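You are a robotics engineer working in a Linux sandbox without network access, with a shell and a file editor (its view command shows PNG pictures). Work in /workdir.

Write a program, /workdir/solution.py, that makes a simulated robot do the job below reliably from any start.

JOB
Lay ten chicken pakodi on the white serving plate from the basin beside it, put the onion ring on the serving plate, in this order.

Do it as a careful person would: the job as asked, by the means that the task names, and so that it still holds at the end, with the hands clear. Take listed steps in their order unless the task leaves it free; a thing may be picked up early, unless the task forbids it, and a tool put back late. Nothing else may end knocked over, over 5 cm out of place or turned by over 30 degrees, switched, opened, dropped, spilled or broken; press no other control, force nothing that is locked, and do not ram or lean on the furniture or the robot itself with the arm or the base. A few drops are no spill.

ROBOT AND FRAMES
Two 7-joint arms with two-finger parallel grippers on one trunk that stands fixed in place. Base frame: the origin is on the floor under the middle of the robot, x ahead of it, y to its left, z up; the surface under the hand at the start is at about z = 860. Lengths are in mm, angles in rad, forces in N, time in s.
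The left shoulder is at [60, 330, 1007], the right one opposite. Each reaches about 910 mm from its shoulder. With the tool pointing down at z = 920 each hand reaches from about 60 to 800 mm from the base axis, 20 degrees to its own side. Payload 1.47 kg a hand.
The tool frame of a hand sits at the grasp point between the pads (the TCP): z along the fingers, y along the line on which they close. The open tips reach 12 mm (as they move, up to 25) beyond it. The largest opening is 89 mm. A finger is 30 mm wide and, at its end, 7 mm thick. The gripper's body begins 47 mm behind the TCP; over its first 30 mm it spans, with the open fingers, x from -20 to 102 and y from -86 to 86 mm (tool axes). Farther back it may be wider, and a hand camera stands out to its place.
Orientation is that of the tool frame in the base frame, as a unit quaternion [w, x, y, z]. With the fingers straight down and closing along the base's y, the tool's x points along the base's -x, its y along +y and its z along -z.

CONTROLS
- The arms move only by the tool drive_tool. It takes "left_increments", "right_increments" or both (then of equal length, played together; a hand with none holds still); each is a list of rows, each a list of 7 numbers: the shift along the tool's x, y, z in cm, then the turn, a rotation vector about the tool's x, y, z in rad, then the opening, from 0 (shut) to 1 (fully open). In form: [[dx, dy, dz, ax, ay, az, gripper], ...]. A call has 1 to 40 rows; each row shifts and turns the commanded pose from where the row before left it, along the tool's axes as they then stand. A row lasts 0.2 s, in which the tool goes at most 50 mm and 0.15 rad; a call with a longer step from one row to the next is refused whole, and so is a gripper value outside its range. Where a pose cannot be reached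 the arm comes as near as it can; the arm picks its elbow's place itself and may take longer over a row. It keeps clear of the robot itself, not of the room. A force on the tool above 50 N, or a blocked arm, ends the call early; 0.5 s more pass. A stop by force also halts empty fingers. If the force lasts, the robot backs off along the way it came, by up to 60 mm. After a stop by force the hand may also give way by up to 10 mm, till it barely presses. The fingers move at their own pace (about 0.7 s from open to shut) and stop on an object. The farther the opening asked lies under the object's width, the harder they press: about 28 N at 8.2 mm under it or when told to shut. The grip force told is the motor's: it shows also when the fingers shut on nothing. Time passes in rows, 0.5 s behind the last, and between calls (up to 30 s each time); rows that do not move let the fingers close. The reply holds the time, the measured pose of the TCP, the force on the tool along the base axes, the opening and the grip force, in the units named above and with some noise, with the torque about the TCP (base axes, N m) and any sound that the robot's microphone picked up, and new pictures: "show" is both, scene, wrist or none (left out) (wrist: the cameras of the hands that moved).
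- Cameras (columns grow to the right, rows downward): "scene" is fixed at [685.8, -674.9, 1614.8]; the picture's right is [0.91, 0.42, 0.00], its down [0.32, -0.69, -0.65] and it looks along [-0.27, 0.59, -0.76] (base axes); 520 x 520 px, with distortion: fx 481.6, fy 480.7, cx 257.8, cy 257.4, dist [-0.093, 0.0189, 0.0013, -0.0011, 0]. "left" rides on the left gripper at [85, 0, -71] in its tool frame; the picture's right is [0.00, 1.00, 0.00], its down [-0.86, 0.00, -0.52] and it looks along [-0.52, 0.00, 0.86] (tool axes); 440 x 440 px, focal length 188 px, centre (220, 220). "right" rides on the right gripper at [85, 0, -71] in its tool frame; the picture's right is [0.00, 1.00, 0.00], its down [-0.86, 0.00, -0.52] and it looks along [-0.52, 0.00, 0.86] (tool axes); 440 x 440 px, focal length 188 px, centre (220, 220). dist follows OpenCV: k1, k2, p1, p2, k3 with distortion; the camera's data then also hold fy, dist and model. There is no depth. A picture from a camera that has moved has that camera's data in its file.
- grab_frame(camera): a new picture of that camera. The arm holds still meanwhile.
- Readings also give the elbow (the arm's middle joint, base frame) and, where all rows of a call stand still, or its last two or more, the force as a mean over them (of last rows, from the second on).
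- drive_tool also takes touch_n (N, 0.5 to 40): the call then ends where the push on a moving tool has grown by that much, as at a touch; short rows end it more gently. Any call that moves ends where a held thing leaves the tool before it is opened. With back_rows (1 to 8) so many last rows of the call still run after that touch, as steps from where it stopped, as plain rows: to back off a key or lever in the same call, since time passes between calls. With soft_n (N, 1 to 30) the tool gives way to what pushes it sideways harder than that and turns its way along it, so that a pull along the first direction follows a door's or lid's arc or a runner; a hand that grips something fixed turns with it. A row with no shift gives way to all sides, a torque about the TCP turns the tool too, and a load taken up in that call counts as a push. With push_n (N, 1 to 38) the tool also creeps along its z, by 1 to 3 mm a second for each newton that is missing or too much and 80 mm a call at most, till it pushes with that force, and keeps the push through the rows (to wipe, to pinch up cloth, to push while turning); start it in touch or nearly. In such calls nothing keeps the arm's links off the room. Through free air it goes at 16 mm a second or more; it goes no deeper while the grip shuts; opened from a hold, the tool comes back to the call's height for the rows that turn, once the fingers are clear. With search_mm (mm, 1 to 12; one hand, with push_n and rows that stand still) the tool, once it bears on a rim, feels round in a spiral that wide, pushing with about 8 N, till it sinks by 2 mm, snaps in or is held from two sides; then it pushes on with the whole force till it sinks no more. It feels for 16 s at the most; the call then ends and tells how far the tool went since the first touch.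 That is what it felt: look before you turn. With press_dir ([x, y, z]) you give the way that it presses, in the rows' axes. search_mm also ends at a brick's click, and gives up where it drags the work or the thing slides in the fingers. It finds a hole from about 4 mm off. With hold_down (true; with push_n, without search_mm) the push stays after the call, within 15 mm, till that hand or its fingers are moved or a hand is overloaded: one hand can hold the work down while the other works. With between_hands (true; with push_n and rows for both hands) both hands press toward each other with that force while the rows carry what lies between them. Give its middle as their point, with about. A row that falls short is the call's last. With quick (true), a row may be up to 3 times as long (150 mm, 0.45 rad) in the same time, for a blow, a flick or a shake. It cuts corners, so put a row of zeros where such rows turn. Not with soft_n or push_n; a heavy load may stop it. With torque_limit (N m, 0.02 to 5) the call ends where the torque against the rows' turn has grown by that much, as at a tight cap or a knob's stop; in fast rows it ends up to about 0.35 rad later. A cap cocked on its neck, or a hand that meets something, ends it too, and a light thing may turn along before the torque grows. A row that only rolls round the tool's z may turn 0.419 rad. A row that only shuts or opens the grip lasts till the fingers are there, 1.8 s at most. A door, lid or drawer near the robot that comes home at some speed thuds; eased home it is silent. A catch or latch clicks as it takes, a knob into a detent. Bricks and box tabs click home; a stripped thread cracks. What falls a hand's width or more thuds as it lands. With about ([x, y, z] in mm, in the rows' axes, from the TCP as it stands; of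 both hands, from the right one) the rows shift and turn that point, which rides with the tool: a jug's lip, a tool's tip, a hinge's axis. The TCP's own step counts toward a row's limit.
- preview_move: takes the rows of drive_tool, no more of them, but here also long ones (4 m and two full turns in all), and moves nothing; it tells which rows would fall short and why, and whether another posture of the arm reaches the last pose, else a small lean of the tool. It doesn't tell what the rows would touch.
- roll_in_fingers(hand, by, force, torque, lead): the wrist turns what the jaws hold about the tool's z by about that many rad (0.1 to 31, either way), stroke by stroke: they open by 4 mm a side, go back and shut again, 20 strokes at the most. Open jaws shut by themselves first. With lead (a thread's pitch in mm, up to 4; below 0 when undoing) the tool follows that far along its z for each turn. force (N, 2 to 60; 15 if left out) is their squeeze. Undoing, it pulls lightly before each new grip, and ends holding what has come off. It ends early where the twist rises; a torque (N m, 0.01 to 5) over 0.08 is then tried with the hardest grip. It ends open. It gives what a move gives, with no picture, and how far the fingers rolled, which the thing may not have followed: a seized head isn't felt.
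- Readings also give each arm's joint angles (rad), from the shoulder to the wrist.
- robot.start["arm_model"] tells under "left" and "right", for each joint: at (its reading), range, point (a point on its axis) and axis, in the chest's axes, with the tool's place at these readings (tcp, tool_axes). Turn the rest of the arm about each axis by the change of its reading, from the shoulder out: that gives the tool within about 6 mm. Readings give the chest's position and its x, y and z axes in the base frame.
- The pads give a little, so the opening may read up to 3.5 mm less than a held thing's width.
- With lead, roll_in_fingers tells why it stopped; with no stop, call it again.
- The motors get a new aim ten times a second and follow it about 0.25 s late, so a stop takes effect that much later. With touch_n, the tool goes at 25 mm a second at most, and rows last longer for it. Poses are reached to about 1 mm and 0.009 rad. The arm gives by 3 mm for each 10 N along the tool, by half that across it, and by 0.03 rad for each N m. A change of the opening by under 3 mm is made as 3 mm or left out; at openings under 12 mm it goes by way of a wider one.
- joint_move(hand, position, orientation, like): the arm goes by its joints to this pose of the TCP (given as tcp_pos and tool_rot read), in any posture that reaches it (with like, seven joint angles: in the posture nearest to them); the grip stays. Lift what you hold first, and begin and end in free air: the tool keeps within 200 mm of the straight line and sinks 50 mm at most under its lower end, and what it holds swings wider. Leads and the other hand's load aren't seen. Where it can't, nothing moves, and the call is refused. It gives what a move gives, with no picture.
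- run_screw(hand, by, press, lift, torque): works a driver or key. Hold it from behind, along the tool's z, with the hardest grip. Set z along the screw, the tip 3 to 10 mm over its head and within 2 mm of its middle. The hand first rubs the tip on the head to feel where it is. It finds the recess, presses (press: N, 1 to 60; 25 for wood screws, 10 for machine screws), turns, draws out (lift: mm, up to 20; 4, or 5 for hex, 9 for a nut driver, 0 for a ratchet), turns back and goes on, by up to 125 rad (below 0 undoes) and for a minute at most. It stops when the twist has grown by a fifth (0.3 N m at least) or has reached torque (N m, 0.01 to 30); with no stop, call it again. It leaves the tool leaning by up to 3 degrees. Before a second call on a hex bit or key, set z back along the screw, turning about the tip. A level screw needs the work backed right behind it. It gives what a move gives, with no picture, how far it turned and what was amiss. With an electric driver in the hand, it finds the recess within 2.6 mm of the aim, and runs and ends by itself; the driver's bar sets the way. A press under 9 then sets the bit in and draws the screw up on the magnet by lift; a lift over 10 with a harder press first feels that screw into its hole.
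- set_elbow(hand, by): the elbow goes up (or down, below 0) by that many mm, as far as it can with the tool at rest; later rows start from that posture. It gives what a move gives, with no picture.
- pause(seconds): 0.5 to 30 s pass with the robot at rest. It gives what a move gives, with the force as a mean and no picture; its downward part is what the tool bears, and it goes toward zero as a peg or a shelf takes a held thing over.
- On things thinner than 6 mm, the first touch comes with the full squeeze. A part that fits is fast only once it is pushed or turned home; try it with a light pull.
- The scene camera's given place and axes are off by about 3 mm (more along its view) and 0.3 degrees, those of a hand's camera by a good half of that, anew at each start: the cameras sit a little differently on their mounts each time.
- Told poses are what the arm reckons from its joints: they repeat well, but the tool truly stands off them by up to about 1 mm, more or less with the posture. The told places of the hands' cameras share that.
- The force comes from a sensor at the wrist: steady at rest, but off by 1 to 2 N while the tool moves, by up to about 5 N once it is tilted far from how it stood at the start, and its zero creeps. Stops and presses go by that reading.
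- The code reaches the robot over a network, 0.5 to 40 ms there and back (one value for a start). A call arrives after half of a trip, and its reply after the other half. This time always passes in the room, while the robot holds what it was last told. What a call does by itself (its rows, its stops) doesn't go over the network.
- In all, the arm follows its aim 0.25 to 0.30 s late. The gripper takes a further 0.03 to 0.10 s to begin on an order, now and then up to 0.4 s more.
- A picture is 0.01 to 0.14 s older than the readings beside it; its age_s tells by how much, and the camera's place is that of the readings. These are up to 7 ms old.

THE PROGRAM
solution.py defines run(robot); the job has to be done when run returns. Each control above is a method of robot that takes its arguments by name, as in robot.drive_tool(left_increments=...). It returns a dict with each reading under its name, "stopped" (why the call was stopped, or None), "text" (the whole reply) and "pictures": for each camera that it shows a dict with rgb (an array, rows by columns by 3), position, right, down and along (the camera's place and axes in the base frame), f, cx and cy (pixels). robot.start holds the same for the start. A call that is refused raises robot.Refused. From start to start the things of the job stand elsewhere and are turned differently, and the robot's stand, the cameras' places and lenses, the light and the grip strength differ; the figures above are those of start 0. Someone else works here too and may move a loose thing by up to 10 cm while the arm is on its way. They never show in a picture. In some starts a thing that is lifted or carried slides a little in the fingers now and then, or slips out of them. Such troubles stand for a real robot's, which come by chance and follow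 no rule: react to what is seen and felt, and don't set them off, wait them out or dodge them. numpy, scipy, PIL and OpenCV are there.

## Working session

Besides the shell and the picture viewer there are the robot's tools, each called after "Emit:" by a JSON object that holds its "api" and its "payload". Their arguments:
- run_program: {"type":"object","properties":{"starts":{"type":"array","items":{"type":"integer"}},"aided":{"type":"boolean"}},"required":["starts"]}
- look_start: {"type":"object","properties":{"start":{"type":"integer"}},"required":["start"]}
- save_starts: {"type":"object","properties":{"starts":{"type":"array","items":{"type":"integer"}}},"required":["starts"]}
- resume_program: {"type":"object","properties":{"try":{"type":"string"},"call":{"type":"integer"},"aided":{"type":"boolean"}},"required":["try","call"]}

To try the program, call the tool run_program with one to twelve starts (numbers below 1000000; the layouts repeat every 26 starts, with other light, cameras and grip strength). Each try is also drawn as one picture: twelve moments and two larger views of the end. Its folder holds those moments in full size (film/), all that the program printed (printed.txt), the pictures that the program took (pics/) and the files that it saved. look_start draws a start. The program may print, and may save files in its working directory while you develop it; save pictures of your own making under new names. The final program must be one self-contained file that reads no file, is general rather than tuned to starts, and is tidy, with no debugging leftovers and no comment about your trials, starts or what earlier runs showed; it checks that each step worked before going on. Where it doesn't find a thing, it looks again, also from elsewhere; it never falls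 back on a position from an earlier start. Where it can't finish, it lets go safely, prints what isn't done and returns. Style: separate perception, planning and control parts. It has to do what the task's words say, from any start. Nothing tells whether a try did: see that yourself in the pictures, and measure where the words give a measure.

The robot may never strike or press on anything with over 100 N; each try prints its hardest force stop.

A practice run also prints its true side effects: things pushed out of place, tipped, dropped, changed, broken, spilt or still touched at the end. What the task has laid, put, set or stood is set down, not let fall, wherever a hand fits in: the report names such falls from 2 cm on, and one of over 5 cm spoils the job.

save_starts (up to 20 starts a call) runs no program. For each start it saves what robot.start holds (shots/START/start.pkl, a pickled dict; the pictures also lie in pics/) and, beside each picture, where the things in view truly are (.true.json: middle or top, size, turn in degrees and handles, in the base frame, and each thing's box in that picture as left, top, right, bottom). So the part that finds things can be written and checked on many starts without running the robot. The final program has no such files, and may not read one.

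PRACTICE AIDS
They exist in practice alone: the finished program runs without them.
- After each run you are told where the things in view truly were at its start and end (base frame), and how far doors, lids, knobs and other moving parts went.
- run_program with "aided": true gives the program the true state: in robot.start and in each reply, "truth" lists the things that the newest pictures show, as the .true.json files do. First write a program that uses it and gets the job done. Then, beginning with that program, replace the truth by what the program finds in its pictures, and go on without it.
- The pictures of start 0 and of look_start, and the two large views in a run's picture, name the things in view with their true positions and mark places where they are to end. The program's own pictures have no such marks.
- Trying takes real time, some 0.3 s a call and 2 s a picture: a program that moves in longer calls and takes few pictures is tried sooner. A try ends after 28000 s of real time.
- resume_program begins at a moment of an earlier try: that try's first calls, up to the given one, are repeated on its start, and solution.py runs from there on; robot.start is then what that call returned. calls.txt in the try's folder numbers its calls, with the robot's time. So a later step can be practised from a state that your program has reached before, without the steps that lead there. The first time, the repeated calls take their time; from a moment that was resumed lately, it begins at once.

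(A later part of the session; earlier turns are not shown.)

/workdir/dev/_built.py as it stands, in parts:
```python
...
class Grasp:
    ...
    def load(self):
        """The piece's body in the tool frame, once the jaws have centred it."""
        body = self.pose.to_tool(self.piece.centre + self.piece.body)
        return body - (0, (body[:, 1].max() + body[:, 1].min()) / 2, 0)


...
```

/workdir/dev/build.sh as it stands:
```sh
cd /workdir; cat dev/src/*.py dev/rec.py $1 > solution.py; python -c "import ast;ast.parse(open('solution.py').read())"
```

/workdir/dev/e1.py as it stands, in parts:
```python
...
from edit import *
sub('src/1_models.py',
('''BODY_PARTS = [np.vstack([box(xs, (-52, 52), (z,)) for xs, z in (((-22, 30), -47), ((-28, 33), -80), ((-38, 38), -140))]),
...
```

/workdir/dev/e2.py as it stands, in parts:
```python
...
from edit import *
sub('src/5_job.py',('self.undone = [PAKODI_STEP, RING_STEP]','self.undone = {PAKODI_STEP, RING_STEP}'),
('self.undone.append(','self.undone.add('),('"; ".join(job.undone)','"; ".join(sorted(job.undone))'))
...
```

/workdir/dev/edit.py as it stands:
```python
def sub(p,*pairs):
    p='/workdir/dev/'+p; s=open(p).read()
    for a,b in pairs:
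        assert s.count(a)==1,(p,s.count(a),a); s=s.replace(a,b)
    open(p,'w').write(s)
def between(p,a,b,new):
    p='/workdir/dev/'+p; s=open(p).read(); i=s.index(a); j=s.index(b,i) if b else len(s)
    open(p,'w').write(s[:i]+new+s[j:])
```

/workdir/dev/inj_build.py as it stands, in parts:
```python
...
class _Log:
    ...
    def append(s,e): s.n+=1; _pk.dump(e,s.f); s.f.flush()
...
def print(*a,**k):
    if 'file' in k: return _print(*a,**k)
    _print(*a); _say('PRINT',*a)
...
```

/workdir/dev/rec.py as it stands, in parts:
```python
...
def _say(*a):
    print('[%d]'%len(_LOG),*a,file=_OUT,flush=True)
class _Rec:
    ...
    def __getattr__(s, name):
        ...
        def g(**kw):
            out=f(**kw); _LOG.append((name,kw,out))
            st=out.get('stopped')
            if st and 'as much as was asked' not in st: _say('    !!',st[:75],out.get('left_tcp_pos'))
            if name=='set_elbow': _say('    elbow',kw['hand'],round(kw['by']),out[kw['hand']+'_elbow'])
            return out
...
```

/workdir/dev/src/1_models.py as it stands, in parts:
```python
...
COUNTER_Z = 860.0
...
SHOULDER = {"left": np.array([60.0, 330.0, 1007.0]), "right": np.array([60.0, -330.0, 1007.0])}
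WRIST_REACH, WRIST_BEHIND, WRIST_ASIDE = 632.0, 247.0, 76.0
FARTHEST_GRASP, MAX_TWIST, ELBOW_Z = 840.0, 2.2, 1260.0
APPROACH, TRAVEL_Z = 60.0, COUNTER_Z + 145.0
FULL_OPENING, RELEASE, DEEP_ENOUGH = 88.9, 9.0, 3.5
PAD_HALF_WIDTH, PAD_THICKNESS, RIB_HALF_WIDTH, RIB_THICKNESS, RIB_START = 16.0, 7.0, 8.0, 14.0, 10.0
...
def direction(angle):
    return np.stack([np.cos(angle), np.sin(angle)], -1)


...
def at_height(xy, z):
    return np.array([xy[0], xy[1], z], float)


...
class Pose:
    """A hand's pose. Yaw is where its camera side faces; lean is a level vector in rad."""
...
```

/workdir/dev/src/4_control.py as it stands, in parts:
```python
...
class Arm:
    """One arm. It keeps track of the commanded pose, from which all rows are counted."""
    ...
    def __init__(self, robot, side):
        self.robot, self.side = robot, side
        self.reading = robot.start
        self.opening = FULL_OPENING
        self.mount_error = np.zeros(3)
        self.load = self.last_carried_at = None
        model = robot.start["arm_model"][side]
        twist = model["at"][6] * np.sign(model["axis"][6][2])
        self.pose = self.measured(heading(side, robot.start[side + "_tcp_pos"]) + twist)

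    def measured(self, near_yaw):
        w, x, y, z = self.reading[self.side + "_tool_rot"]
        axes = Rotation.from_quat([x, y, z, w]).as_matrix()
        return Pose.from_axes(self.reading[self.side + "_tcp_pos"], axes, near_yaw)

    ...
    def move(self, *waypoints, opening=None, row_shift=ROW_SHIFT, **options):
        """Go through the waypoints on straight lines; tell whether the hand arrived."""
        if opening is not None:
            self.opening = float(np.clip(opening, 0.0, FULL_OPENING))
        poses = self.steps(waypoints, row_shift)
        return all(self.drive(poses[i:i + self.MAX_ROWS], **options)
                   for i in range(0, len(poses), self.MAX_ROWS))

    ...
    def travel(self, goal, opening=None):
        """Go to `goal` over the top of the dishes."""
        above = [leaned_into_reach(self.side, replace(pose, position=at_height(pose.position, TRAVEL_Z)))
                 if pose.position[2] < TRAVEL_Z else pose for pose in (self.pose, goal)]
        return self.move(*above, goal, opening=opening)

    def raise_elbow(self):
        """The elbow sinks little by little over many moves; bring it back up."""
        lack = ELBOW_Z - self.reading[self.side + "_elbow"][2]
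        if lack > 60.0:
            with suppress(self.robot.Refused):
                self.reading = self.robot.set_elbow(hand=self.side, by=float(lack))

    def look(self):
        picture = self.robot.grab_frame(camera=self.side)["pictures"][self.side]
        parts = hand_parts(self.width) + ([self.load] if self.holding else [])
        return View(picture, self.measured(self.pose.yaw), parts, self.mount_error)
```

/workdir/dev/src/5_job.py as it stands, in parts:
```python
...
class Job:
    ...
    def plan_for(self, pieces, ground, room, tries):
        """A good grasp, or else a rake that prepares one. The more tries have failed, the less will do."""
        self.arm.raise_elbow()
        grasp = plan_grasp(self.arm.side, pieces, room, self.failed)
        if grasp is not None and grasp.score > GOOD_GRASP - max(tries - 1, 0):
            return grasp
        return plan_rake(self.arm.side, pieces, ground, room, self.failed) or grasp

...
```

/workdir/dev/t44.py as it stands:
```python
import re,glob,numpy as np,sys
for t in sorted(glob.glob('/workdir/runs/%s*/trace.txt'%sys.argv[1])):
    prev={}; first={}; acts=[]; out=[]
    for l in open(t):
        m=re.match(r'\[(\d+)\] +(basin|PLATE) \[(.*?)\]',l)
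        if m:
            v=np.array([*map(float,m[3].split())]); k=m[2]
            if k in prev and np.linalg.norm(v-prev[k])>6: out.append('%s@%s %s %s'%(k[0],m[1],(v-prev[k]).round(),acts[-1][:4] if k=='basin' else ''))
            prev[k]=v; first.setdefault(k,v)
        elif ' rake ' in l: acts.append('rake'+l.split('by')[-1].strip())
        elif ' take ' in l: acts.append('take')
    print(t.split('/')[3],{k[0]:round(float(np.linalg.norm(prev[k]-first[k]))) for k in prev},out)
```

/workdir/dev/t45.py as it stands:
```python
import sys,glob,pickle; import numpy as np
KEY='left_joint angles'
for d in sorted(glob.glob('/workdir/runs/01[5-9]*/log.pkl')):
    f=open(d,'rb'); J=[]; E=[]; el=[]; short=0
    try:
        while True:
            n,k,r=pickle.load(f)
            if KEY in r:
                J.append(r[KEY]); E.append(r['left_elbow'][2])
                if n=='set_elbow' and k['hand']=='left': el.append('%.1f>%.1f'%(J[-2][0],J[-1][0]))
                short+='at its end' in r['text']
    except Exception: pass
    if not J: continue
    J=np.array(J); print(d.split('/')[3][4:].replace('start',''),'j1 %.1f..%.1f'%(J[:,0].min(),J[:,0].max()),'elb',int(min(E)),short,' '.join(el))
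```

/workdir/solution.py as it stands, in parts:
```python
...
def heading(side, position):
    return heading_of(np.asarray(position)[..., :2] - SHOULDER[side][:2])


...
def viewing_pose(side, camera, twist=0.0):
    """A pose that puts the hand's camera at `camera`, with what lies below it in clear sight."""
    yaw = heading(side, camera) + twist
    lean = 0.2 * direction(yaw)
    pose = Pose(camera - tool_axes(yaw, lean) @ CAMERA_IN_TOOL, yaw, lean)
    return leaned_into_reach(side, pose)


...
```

```bash
cd /workdir && grep -c set_elbow runs/019*/calls.txt runs/016_start32/calls.txt runs/02[01]*/calls.txt | sed 's/runs.0.._start//; s/.calls.txt//' | tr '\n' ' '; echo; grep -h elbow runs/01[6-9]*/trace.txt | head; python - <<'E'
import pickle,numpy as np
for run in ('016_start32','019_start52'):
  f=open(f'runs/{run}/log.pkl','rb'); i=0; out=[]; prev=0
  try:
    while True:
        n,k,r=pickle.load(f); i+=1
        if 'left_joint angles' in r:
            j=r['left_joint angles']
            if abs(j[0]-prev)>0.45: out.append('%d:%.1f,%.1f,%.1f/%d'%(i,j[0],j[1],j[2],r['left_elbow'][2])); prev=j[0]
  except Exception: pass
  print(run,' '.join(out))
f=open('runs/019_start52/log.pkl','rb'); m=pickle.load(f)[2]['arm_model']['left']; print({k:np.round(v,2).tolist() for k,v in m.items() if k in('at','point','axis')})
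E
```

```text
46:1 48:0 50:0 51:0 52:0 53:0 32:0 104:0 107:0 109:0 112:0 114:26 117:1 120:0 123:0 126:0 129:0 5201:0 5202:1 5206:0 5207:6 5211:0 5214:0 5217:0 5220:0 5221:0 5224:0 
[274]     elbow left 61 [166.9, 206.9, 1255.9]
[26]     elbow left 61 [196.9, 240.9, 1256.1]
016_start32 1:1.4,-0.9,-0.7/1219 6:2.5,-0.7,-2.0/1225 8:3.0,-0.6,-2.1/1228 10:2.1,-0.7,-1.4/1240 26:2.9,-0.8,-2.1/1198 33:2.2,-0.7,-1.5/1239 41:3.0,-1.0,-2.0/1146 48:2.2,-0.6,-1.5/1244 56:2.7,-0.8,-1.9/1194 67:2.2,-0.8,-2.0/1190 70:1.7,-0.6,-1.6/1248 80:2.4,-0.6,-1.8/1245 96:1.9,-0.6,-1.7/1245 108:2.4,-0.6,-1.8/1245 154:1.8,-0.3,-1.9/1280 164:2.5,-0.4,-2.0/1267 175:1.9,-0.1,-1.5/1297 179:2.5,-0.4,-2.0/1268 193:1.9,-0.4,-1.9/1265 205:2.5,-0.4,-1.9/1264 207:3.0,-0.8,-2.3/1188 214:2.1,-0.6,-1.6/1255 237:2.8,-0.8,-2.0/1199 245:2.0,-0.4,-1.9/1266 269:2.5,-0.4,-1.9/1264 289:1.9,-0.3,-1.9/1283 299:2.5,-0.4,-2.0/1268 310:1.9,-0.3,-1.5/1291 314:2.5,-0.4,-2.0/1266 322:3.0,-0.9,-2.2/1160 323:2.2,-0.2,-1.8/1287 331:2.9,-0.9,-2.1/1176 343:2.1,-0.3,-2.1/1276 357:2.9,-0.7,-2.2/1209 364:2.2,-0.3,-1.7/1284 372:2.9,-0.7,-2.2/1217 384:2.0,-0.4,-2.0/1271 398:3.0,-0.9,-2.2/1171 404:2.3,-0.7,-2.2/1217 412:1.9,-0.3,-2.0/1285 422:2.5,-0.4,-2.0/1272 424:3.0,-0.9,-2.2/1169 431:2.2,-0.2,-1.7/1291 437:1.4,0.4,-1.2/1273 445:0.6,0.8,-1.0/1192 453:1.0,0.4,-1.4/1271 457:1.7,0.3,-1.5/1283 465:1.2,0.9,-0.8/1169 493:1.7,0.3,-1.9/1291 501:1.1,0.3,-1.3/1286 503:2.1,0.9,-2.7/1230
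019_start52 1:1.1,-0.4,-0.4/1296 16:1.6,-0.1,-1.2/1299 41:0.9,0.9,-0.7/1154 52:1.4,0.5,-0.9/1256 56:0.9,0.8,-0.6/1175 68:1.6,0.1,-1.4/1295 82:0.9,0.8,-0.6/1175 94:1.6,0.2,-1.5/1292 108:1.1,0.8,-0.7/1185 135:1.7,0.2,-1.5/1290 149:1.1,0.9,-0.9/1171 173:1.6,0.3,-1.5/1286 187:1.1,0.8,-0.8/1175 199:1.6,0.3,-1.5/1288 213:1.1,0.9,-0.8/1165 257:1.7,0.3,-1.5/1283 271:1.2,0.8,-0.9/1188 325:1.7,0.3,-1.5/1287 349:2.4,0.5,-2.2/1275 357:1.6,-0.1,-1.5/1298 363:1.1,-0.6,-0.9/1273 417:1.6,-0.1,-1.3/1300 427:0.9,0.8,-0.6/1170 436:1.3,0.5,-0.9/1256 448:0.8,0.5,-0.7/1240 458:1.2,-0.1,-0.9/1300 678:0.7,-0.9,-0.4/1224
{'at': [1.09, -0.39, -0.4, 1.82, -0.15, 1.69, -2.44], 'point': [[60.0, 330.0, 0.0], [60.0, 330.0, 0.0], [8.1, 429.7, 270.6], [46.7, 399.3, 289.2], [306.4, 193.5, 405.3], [306.4, 193.5, 405.3], [364.3, 144.2, 308.2]], 'axis': [[0.0, 0.0, -1.0], [0.89, 0.46, 0.0], [0.18, -0.34, -0.92], [0.65, 0.74, -0.15], [-0.76, 0.64, -0.12], [0.65, 0.76, 0.0], [0.0, -0.0, 1.0]]}
```

```bash
cd /workdir && cat > dev/e3.py <<'E'
import sys; sys.path.insert(0,'/workdir/dev')
from edit import *
between('src/4_control.py','    def raise_elbow(self):','    def look(self):','''    def ease_posture(self):
        """Over many moves the shoulder winds up and the elbow sinks; undo that. The hand must be empty."""
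        angles = self.reading[self.side + "_joint angles"]
        if abs(angles[0]) < MAX_WINDING and self.reading[self.side + "_elbow"][2] > LOWEST_ELBOW:
            return
        facing = heading(self.side, self.pose.position)
        high = Pose(at_height(SHOULDER[self.side][:2] + 450.0 * direction(facing), FREE_Z), facing, np.zeros(2))
        if self.travel(high):
            with suppress(self.robot.Refused):
                self.reading = self.robot.joint_move(
                    hand=self.side, position=high.position.tolist(),
                    orientation=self.reading[self.side + "_tool_rot"],
                    like=[float(-facing), 0.0, 0.0, 1.9, 0.0, 1.9, 0.0])
            self.pose = self.measured(facing)

''')
sub('src/1_models.py',('''FARTHEST_GRASP, MAX_TWIST, ELBOW_Z = 840.0, 2.2, 1260.0
APPROACH, TRAVEL_Z = 60.0, COUNTER_Z + 145.0
''','''FARTHEST_GRASP, MAX_TWIST, MAX_WINDING, LOWEST_ELBOW = 840.0, 2.2, 2.1, 1200.0
APPROACH, TRAVEL_Z, FREE_Z = 60.0, COUNTER_Z + 145.0, COUNTER_Z + 270.0
'''))
sub('src/5_job.py',('self.arm.raise_elbow()','self.arm.ease_posture()'))
E
cp -r dev/src dev/src_020 && python dev/e3.py && cat dev/src/*.py > solution.py && cat >> solution.py <<'E'


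def run(robot):
    arm=Arm(robot,'left')
    def show(t,ok=''): r=arm.reading; print(t,ok,np.round(r['left_joint angles'],1).tolist(),int(r['left_elbow'][2]),round(r['clock']))
    show('start'); arm.ease_posture(); show('eased'); print(arm.reading['text'][:120].replace('\n',' '))
    c=np.array([582.,-30,1066]); h=heading('left',c)
    for tw,lean in ((2.2,(0.2,0.3)),(-2.2,(-0.2,-0.3)),(1.0,(-0.3,0.3)),(-1.0,(0.3,-0.3))):
        ok=arm.travel(Pose(np.array([578.,-48,1005]),h+tw,np.array(lean))); show(tw,ok)
        arm.travel(viewing_pose('left',np.array([600.,250,1066]))); arm.move(viewing_pose('left',c)); show(' view')
E
grep -n set_elbow runs/020_start114/calls.txt | head -2; sed -n 181,182p runs/021_start5207/calls.txt
```

```text
25:25 32.1 s set_elbow
41:41 53.1 s set_elbow
181 272.2 s drive_tool
182 272.2 s grab_frame
```

Emit:
{"api": "resume_program", "payload": {"try": "021_start5207", "call": 181}}

```text
start 5207: the program ran to its end; ended at 319 s after 14 calls; force stops 0; side effects: none; picture: runs/023_start5207/film.png
truly, at the start (base frame, mm): serving plate middle [593.0, 252.0, 871.0], turned -85.0 degrees; chicken pakodi middle [637.0, -68.0, 877.0], turned 41.0 degrees; chicken pakodi middle [583.0, 14.0, 875.0], turned -158.0 degrees; chicken pakodi middle [529.0, -56.0, 875.0], turned -51.0 degrees; chicken pakodi middle [613.0, -12.0, 876.0], turned 154.0 degrees; chicken pakodi middle [533.0, 10.0, 876.0], turned -119.0 degrees; chicken pakodi middle [583.0, -67.0, 873.0], turned -10.0 degrees; chicken pakodi middle [571.0, 41.0, 885.0], turned -158.0 degrees; chicken pakodi middle [539.0, -90.0, 879.0], turned -1.0 degrees; chicken pakodi middle [616.0, -46.0, 883.0], turned 54.0 degrees; chicken pakodi middle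 [556.0, -49.0, 875.0], turned 60.0 degrees; chicken pakodi middle [607.0, -101.0, 880.0], turned 19.0 degrees; chicken pakodi middle [636.0, 12.0, 883.0], turned 133.0 degrees; onion ring middle [429.0, -391.0, 887.0], turned -98.0 degrees; pakodi basin middle [582.0, -31.0, 904.0], turned -90.0 degrees; onion slice middle [496.0, -296.0, 882.0], turned -142.0 degrees
truly, at the end (base frame, mm): serving plate middle [593.0, 248.0, 871.0], turned -85.0 degrees; chicken pakodi middle [640.0, -69.0, 877.0], turned 40.0 degrees; chicken pakodi middle [583.0, 15.0, 875.0], turned -156.0 degrees; chicken pakodi middle [660.0, 277.0, 882.0], turned -16.0 degrees; chicken pakodi middle [613.0, -11.0, 876.0], turned 153.0 degrees; chicken pakodi middle [610.0, 315.0, 881.0], turned -174.0 degrees; chicken pakodi middle [589.0, -70.0, 873.0], turned -13.0 degrees; chicken pakodi middle [570.0, 42.0, 883.0], turned -161.0 degrees; chicken pakodi middle [539.0, -89.0, 879.0], turned -1.0 degrees; chicken pakodi middle [607.0, 257.0, 879.0], turned -172.0 degrees; chicken pakodi middle [635.0, 294.0, 878.0], turned 45.0 degrees; chicken pakodi middle [607.0, -100.0, 879.0], turned 21.0 degrees; chicken pakodi middle [636.0, 14.0, 884.0], turned 131.0 degrees; onion ring middle [429.0, -391.0, 887.0], turned -98.0 degrees; pakodi basin middle [582.0, -30.0, 904.0], turned -89.0 degrees; middle table drawer middle [428.0, -30.0, 743.0], slid to 0.0 (shut 0.0, open 330.0)
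truly, parts that move: middle table drawer slides from 0 (shut) to 330 (open) mm: 0 at the start, 0 to 0 on the way, 0 at the end; left table drawer slides from 0 (shut) to 330 (open) mm: 0 at the start, 0 to 0 on the way, 0 at the end
start  [2.7, -1.1, -1.5, 1.6, -1.2, 1.5, 0.6] 1155 272
eased  [0.6, -0.1, -0.0, 1.7, -0.0, 1.6, 0.0] 1303 278
clock: 277.8 left_tcp_pos: [430.8, 74.6, 1129.7] left_tool_rot: [-0.001, 0.955, -0.297, 0.001] left_force: [-0.5, 0.1, -
2.2 True [0.9, 0.7, -0.2, 1.0, -0.2, 1.5, 2.3] 1201 283
 view  [0.6, 0.2, -0.0, 1.9, 0.0, 0.9, -0.0] 1287 289
-2.2 True [0.3, 0.7, 0.3, 1.1, 0.2, 1.4, -2.3] 1208 294
 view  [0.4, 0.2, 0.2, 1.9, -0.0, 0.9, 0.0] 1288 302
1.0 False [0.6, 1.0, 0.0, 0.4, -0.1, 2.0, 0.7] 1120 305
 view  [0.5, 0.2, 0.1, 1.9, -0.0, 0.9, 0.0] 1287 310
-1.0 True [0.4, 0.3, 0.2, 1.7, 0.0, 0.7, -1.0] 1275 314
 view  [0.4, 0.2, 0.2, 1.9, -0.0, 0.9, 0.0] 1287 319
```

```bash
cd /workdir && cat > dev/e4.py <<'E'
import sys; sys.path.insert(0,'/workdir/dev')
from edit import *
between('src/4_control.py','        if self.travel(high):','    def look(self):','''        upright = [float(facing * self.senses[0]), 0.0, 0.0, 1.8, 0.0, 1.8, 0.0]
        if self.travel(high):
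            with suppress(self.robot.Refused):
                self.reading = self.robot.joint_move(hand=self.side, position=high.position.tolist(),
                                                     orientation=self.reading[self.side + "_tool_rot"], like=upright)
                self.pose = self.measured(facing)

''')
sub('src/4_control.py',('''        twist = model["at"][6] * np.sign(model["axis"][6][2])
''','''        self.senses = np.sign(np.array(model["axis"])[:, 2])
        twist = model["at"][6] * self.senses[6]
'''))
sub('rec.py',("            if name=='set_elbow':","            if name=='joint_move': _say('    EASED',np.round(out[kw['hand']+'_joint angles'],1))\n            if name=='set_elbow':"))
E
python dev/e4.py && sh dev/build.sh && awk 'length>120{print FILENAME":"FNR": "length}' dev/src/*.py; grep -n ELBOW_Z dev/src/*.py
```

```text
(no output)
```

Emit:
{"api": "run_program", "payload": {"starts": [114,5207,32,5202], "aided": true}}

```text
start 114: the program ran to its end; ended at 856 s after 571 calls; force stops 0; side effects: none; picture: runs/024_start114/film.png
truly, at the start (base frame, mm): serving plate middle [686.0, 204.0, 871.0], turned -86.0 degrees; chicken pakodi middle [718.0, -123.0, 877.0], turned 37.0 degrees; chicken pakodi middle [669.0, -37.0, 875.0], turned -163.0 degrees; chicken pakodi middle [611.0, -103.0, 875.0], turned -56.0 degrees; chicken pakodi middle [698.0, -66.0, 876.0], turned 150.0 degrees; chicken pakodi middle [619.0, -37.0, 876.0], turned -123.0 degrees; chicken pakodi middle [663.0, -118.0, 873.0], turned -14.0 degrees; chicken pakodi middle [659.0, -9.0, 885.0], turned -162.0 degrees; chicken pakodi middle [618.0, -138.0, 879.0], turned -5.0 degrees; chicken pakodi middle [698.0, -100.0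, 883.0], turned 49.0 degrees; chicken pakodi middle [638.0, -98.0, 875.0], turned 55.0 degrees; chicken pakodi middle [685.0, -153.0, 880.0], turned 15.0 degrees; chicken pakodi middle [723.0, -43.0, 883.0], turned 129.0 degrees; onion ring middle [502.0, -422.0, 887.0], turned -108.0 degrees; onion slice middle [585.0, -341.0, 882.0], turned -152.0 degrees; pakodi basin middle [665.0, -81.0, 904.0], turned -94.0 degrees
truly, at the end (base frame, mm): serving plate middle [683.0, 206.0, 871.0], turned -88.0 degrees; chicken pakodi middle [729.0, 195.0, 879.0], turned 80.0 degrees; chicken pakodi middle [711.0, 164.0, 876.0], turned 106.0 degrees; chicken pakodi middle [692.0, 222.0, 876.0], turned 59.0 degrees; chicken pakodi middle [642.0, 237.0, 877.0], turned -74.0 degrees; chicken pakodi middle [673.0, 269.0, 880.0], turned -60.0 degrees; chicken pakodi middle [753.0, 221.0, 879.0], turned -59.0 degrees; chicken pakodi middle [682.0, 132.0, 890.0], turned -160.0 degrees; chicken pakodi middle [616.0, -131.0, 878.0], turned -4.0 degrees; chicken pakodi middle [731.0, 244.0, 881.0], turned 65.0 degrees; chicken pakodi middle [705.0, 268.0, 879.0], turned -41.0 degrees; chicken pakodi middle [678.0, -144.0, 877.0], turned 17.0 degrees; chicken pakodi middle [608.0, 222.0, 895.0], turned 54.0 degrees; onion ring middle [655.0, 173.0, 872.0], turned -24.0 degrees; back burner knob middle [327.0, 645.0, 912.0], turned to 0.0 degrees (shut 0.0, open 150.0); onion slice middle [580.0, -426.0, 882.0], turned -20.0 degrees
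truly, parts that move: middle table drawer slides from 0 (shut) to 330 (open) mm: 0 at the start, 0 to 0 on the way, 0 at the end; left table drawer slides from 0 (shut) to 330 (open) mm: 0 at the start, 0 to 0 on the way, 0 at the end; back burner knob turns from 0 (shut) to 150 (open) degrees: 0 at the start, 0 to 0 on the way, 0 at the end
real time 1810, ['186496']

start 5207: the program ran to its end; ended at 682 s after 462 calls; force stops 0; side effects: none; picture: runs/024_start5207/film.png
truly, at the start (base frame, mm): serving plate middle [593.0, 252.0, 871.0], turned -85.0 degrees; chicken pakodi middle [637.0, -68.0, 877.0], turned 41.0 degrees; chicken pakodi middle [583.0, 14.0, 875.0], turned -158.0 degrees; chicken pakodi middle [529.0, -56.0, 875.0], turned -51.0 degrees; chicken pakodi middle [613.0, -12.0, 876.0], turned 154.0 degrees; chicken pakodi middle [533.0, 10.0, 876.0], turned -119.0 degrees; chicken pakodi middle [583.0, -67.0, 873.0], turned -10.0 degrees; chicken pakodi middle [571.0, 41.0, 885.0], turned -158.0 degrees; chicken pakodi middle [539.0, -90.0, 879.0], turned -1.0 degrees; chicken pakodi middle [616.0, -46.0, 883.0], turned 54.0 degrees; chicken pakodi middle [556.0, -49.0, 875.0], turned 60.0 degrees; chicken pakodi middle [607.0, -101.0, 880.0], turned 19.0 degrees; chicken pakodi middle [636.0, 12.0, 883.0], turned 133.0 degrees; onion ring middle [429.0, -391.0, 887.0], turned -98.0 degrees; pakodi basin middle [582.0, -31.0, 904.0], turned -90.0 degrees; onion slice middle [496.0, -296.0, 882.0], turned -142.0 degrees
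truly, at the end (base frame, mm): serving plate middle [597.0, 255.0, 871.0], turned -83.0 degrees; chicken pakodi middle [639.0, -71.0, 877.0], turned 50.0 degrees; chicken pakodi middle [621.0, 186.0, 881.0], turned 175.0 degrees; chicken pakodi middle [647.0, 302.0, 880.0], turned 6.0 degrees; chicken pakodi middle [536.0, 279.0, 880.0], turned -122.0 degrees; chicken pakodi middle [633.0, 261.0, 877.0], turned 105.0 degrees; chicken pakodi middle [592.0, 279.0, 874.0], turned 5.0 degrees; chicken pakodi middle [674.0, 272.0, 889.0], turned 168.0 degrees; chicken pakodi middle [612.0, 329.0, 886.0], turned 18.0 degrees; chicken pakodi middle [568.0, 309.0, 881.0], turned 158.0 degrees; chicken pakodi middle [611.0, 300.0, 877.0], turned 107.0 degrees; chicken pakodi middle [604.0, -99.0, 877.0], turned 20.0 degrees; chicken pakodi middle [630.0, 220.0, 883.0], turned 153.0 degrees; onion ring middle [569.0, 219.0, 874.0], turned -13.0 degrees; onion slice middle [506.0, -381.0, 882.0], turned -9.0 degrees; onion slice middle [496.0, -296.0, 882.0], turned -142.0 degrees
truly, parts that move: middle table drawer slides from 0 (shut) to 330 (open) mm: 0 at the start, 0 to 0 on the way, 0 at the end; left table drawer slides from 0 (shut) to 330 (open) mm: 0 at the start, 0 to 0 on the way, 0 at the end
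real time 1483, ['186456']

start 32: the program ran to its end; ended at 738 s after 490 calls; force stops 0; side effects: none; picture: runs/024_start32/film.png
truly, at the start (base frame, mm): serving plate middle [670.0, 400.0, 871.0], turned -90.0 degrees; chicken pakodi middle [680.0, 82.0, 877.0], turned 41.0 degrees; chicken pakodi middle [625.0, 164.0, 875.0], turned -158.0 degrees; chicken pakodi middle [572.0, 94.0, 875.0], turned -51.0 degrees; chicken pakodi middle [656.0, 138.0, 876.0], turned 154.0 degrees; chicken pakodi middle [575.0, 160.0, 876.0], turned -119.0 degrees; chicken pakodi middle [625.0, 83.0, 873.0], turned -10.0 degrees; chicken pakodi middle [613.0, 191.0, 885.0], turned -158.0 degrees; chicken pakodi middle [582.0, 60.0, 879.0], turned -1.0 degrees; chicken pakodi middle [658.0, 103.0, 883.0], turned 54.0 degrees; chicken pakodi middle [599.0, 101.0, 875.0], turned 59.0 degrees; chicken pakodi middle [650.0, 49.0, 880.0], turned 19.0 degrees; chicken pakodi middle [679.0, 162.0, 883.0], turned 133.0 degrees; onion ring middle [602.0, -245.0, 887.0], turned -83.0 degrees; pakodi basin middle [624.0, 119.0, 904.0], turned -90.0 degrees; onion slice middle [642.0, -136.0, 882.0], turned -126.0 degrees
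truly, at the end (base frame, mm): serving plate middle [673.0, 396.0, 871.0], turned -89.0 degrees; chicken pakodi middle [678.0, 75.0, 877.0], turned 47.0 degrees; chicken pakodi middle [687.0, 400.0, 876.0], turned -142.0 degrees; chicken pakodi middle [747.0, 382.0, 883.0], turned -37.0 degrees; chicken pakodi middle [677.0, 350.0, 877.0], turned -127.0 degrees; chicken pakodi middle [725.0, 446.0, 882.0], turned -63.0 degrees; chicken pakodi middle [679.0, 461.0, 876.0], turned 139.0 degrees; chicken pakodi middle [714.0, 359.0, 884.0], turned -91.0 degrees; chicken pakodi middle [671.0, 428.0, 879.0], turned 73.0 degrees; chicken pakodi middle [637.0, 457.0, 884.0], turned 14.0 degrees; chicken pakodi middle [727.0, 405.0, 876.0], turned 60.0 degrees; chicken pakodi middle [642.0, 51.0, 877.0], turned 15.0 degrees; chicken pakodi middle [636.0, 330.0, 890.0], turned 150.0 degrees; onion ring middle [636.0, 396.0, 872.0], turned -19.0 degrees
truly, parts that move: middle table drawer slides from 0 (shut) to 330 (open) mm: 0 at the start, 0 to 0 on the way, 0 at the end; left table drawer slides from 0 (shut) to 330 (open) mm: 0 at the start, 0 to 0 on the way, 0 at the end
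real time 1607, ['186292']

start 5202: the program ran to its end; ended at 567 s after 404 calls; force stops 0; side effects: none; picture: runs/024_start5202/film.png
truly, at the start (base frame, mm): serving plate middle [620.0, 300.0, 871.0], turned -90.0 degrees; chicken pakodi middle [694.0, -11.0, 877.0], turned 44.0 degrees; chicken pakodi middle [635.0, 68.0, 875.0], turned -155.0 degrees; chicken pakodi middle [585.0, -5.0, 875.0], turned -48.0 degrees; chicken pakodi middle [667.0, 43.0, 876.0], turned 157.0 degrees; chicken pakodi middle [585.0, 61.0, 876.0], turned -116.0 degrees; chicken pakodi middle [639.0, -13.0, 873.0], turned -7.0 degrees; chicken pakodi middle [621.0, 95.0, 885.0], turned -155.0 degrees; chicken pakodi middle [597.0, -38.0, 879.0], turned 2.0 degrees; chicken pakodi middle [671.0, 9.0, 883.0], turned 57.0 degrees; chicken pakodi middle [612.0, 3.0, 875.0], turned 63.0 degrees; chicken pakodi middle [665.0, -45.0, 880.0], turned 22.0 degrees; chicken pakodi middle [688.0, 69.0, 883.0], turned 136.0 degrees; onion ring middle [445.0, -315.0, 887.0], turned -94.0 degrees; onion slice middle [506.0, -217.0, 882.0], turned -138.0 degrees; onion slice middle [526.0, -251.0, 882.0], turned -99.0 degrees
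truly, at the end (base frame, mm): serving plate middle [621.0, 300.0, 871.0], turned -91.0 degrees; chicken pakodi middle [697.0, -14.0, 877.0], turned 57.0 degrees; chicken pakodi middle [661.0, 249.0, 878.0], turned -100.0 degrees; chicken pakodi middle [690.0, 273.0, 882.0], turned -52.0 degrees; chicken pakodi middle [634.0, 294.0, 877.0], turned -150.0 degrees; chicken pakodi middle [656.0, 329.0, 877.0], turned 168.0 degrees; chicken pakodi middle [617.0, 350.0, 873.0], turned 16.0 degrees; chicken pakodi middle [593.0, 368.0, 888.0], turned -157.0 degrees; chicken pakodi middle [693.0, 300.0, 883.0], turned -54.0 degrees; chicken pakodi middle [628.0, 247.0, 880.0], turned -122.0 degrees; chicken pakodi middle [664.0, 293.0, 876.0], turned 82.0 degrees; chicken pakodi middle [662.0, -38.0, 877.0], turned 19.0 degrees; chicken pakodi middle [582.0, 239.0, 889.0], turned 154.0 degrees; onion ring middle [584.0, 300.0, 872.0], turned -38.0 degrees; onion slice middle [521.0, -300.0, 882.0], turned -6.0 degrees; small chopping board middle [523.0, -336.0, 870.0], turned -96.0 degrees
truly, parts that move: middle table drawer slides from 0 (shut) to 330 (open) mm: 0 at the start, 0 to 0 on the way, 0 at the end
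real time 1249, ['186220']
```

```bash
cd /workdir && sed -i "s#runs/01\[5-9\]\*#runs/024*#" dev/t45.py && python dev/t45.py; for d in runs/024*; do echo "$d eased $(grep -c EASED $d/trace.txt) short $(grep -c 'FELL SHORT' $d/trace.txt) slips $(grep -c 'left the' $d/trace.txt) joint_move calls $(grep -c joint_move $d/calls.txt)"; grep EASED $d/trace.txt | head -2; done; python dev/t44.py 024
```

```text
114 j1 -0.2..1.1 elb 1124 0 
32 j1 -0.2..3.0 elb 1120 0 
5202 j1 -0.1..1.9 elb 1139 0 
5207 j1 0.6..2.1 elb 1161 0 
runs/024_start114 eased 14 short 0 slips 0 joint_move calls 14
[27]     EASED [ 0.7 -0.1 -0.1  1.7 -0.   1.6  0. ]
[44]     EASED [ 0.5 -0.1  0.1  1.7  0.   1.6 -0. ]
runs/024_start32 eased 1 short 0 slips 0 joint_move calls 1
[27]     EASED [ 0.4 -0.1 -0.   1.7 -0.   1.6 -0. ]
runs/024_start5202 eased 1 short 0 slips 0 joint_move calls 1
[27]     EASED [ 0.6 -0.1 -0.1  1.7 -0.   1.6  0. ]
runs/024_start5207 eased 0 short 0 slips 0 joint_move calls 0
024_start114 {'P': 5, 'b': 9} []
024_start32 {'P': 6, 'b': 2} []
024_start5202 {'P': 1, 'b': 7} ['b@42 [2. 8.] rake']
024_start5207 {'P': 5, 'b': 1} []
```

```bash
cd /workdir && cat > dev/e5.py <<'E'
import sys; sys.path.insert(0,'/workdir/dev')
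from edit import *
sub('src/4_control.py',('''        """Over many moves the shoulder winds up and the elbow sinks; undo that. The hand must be empty."""
        angles = self.reading[self.side + "_joint angles"]
        if abs(angles[0]) < MAX_WINDING and self.reading[self.side + "_elbow"][2] > LOWEST_ELBOW:
''','''        """Over many moves the upper arm rolls and the shoulder nears its stop; undo that. The hand is empty."""
        if abs(self.reading[self.side + "_joint angles"][2]) < MAX_ARM_ROLL:
'''))
sub('src/1_models.py',('MAX_TWIST, MAX_WINDING, LOWEST_ELBOW = 840.0, 2.2, 2.1, 1200.0','MAX_TWIST, MAX_ARM_ROLL = 840.0, 2.2, 1.0'))
E
python dev/e5.py && cat dev/src/*.py > solution.py && python -B -c "import solution" && cp solution.py dev/final_025.py; grep -n -A16 'def ease_posture' solution.py; awk 'length>120' solution.py | wc -l; grep -cE 'truth|open\(|pickle|_say|LOWEST_ELBOW|MAX_WINDING' solution.py
```

```text
1142:    def ease_posture(self):
1143-        """Over many moves the upper arm rolls and the shoulder nears its stop; undo that. The hand is empty."""
1144-        if abs(self.reading[self.side + "_joint angles"][2]) < MAX_ARM_ROLL:
1145-            return
1146-        facing = heading(self.side, self.pose.position)
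1147-        high = Pose(at_height(SHOULDER[self.side][:2] + 450.0 * direction(facing), FREE_Z), facing, np.zeros(2))
1148-        upright = [float(facing * self.senses[0]), 0.0, 0.0, 1.8, 0.0, 1.8, 0.0]
1149-        if self.travel(high):
1150-            with suppress(self.robot.Refused):
1151-                self.reading = self.robot.joint_move(hand=self.side, position=high.position.tolist(),
1152-                                                     orientation=self.reading[self.side + "_tool_rot"], like=upright)
1153-                self.pose = self.measured(facing)
1154-
1155-    def look(self):
1156-        picture = self.robot.grab_frame(camera=self.side)["pictures"][self.side]
1157-        parts = hand_parts(self.width) + ([self.load] if self.holding else [])
1158-        return View(picture, self.measured(self.pose.yaw), parts, self.mount_error)
0
0
```

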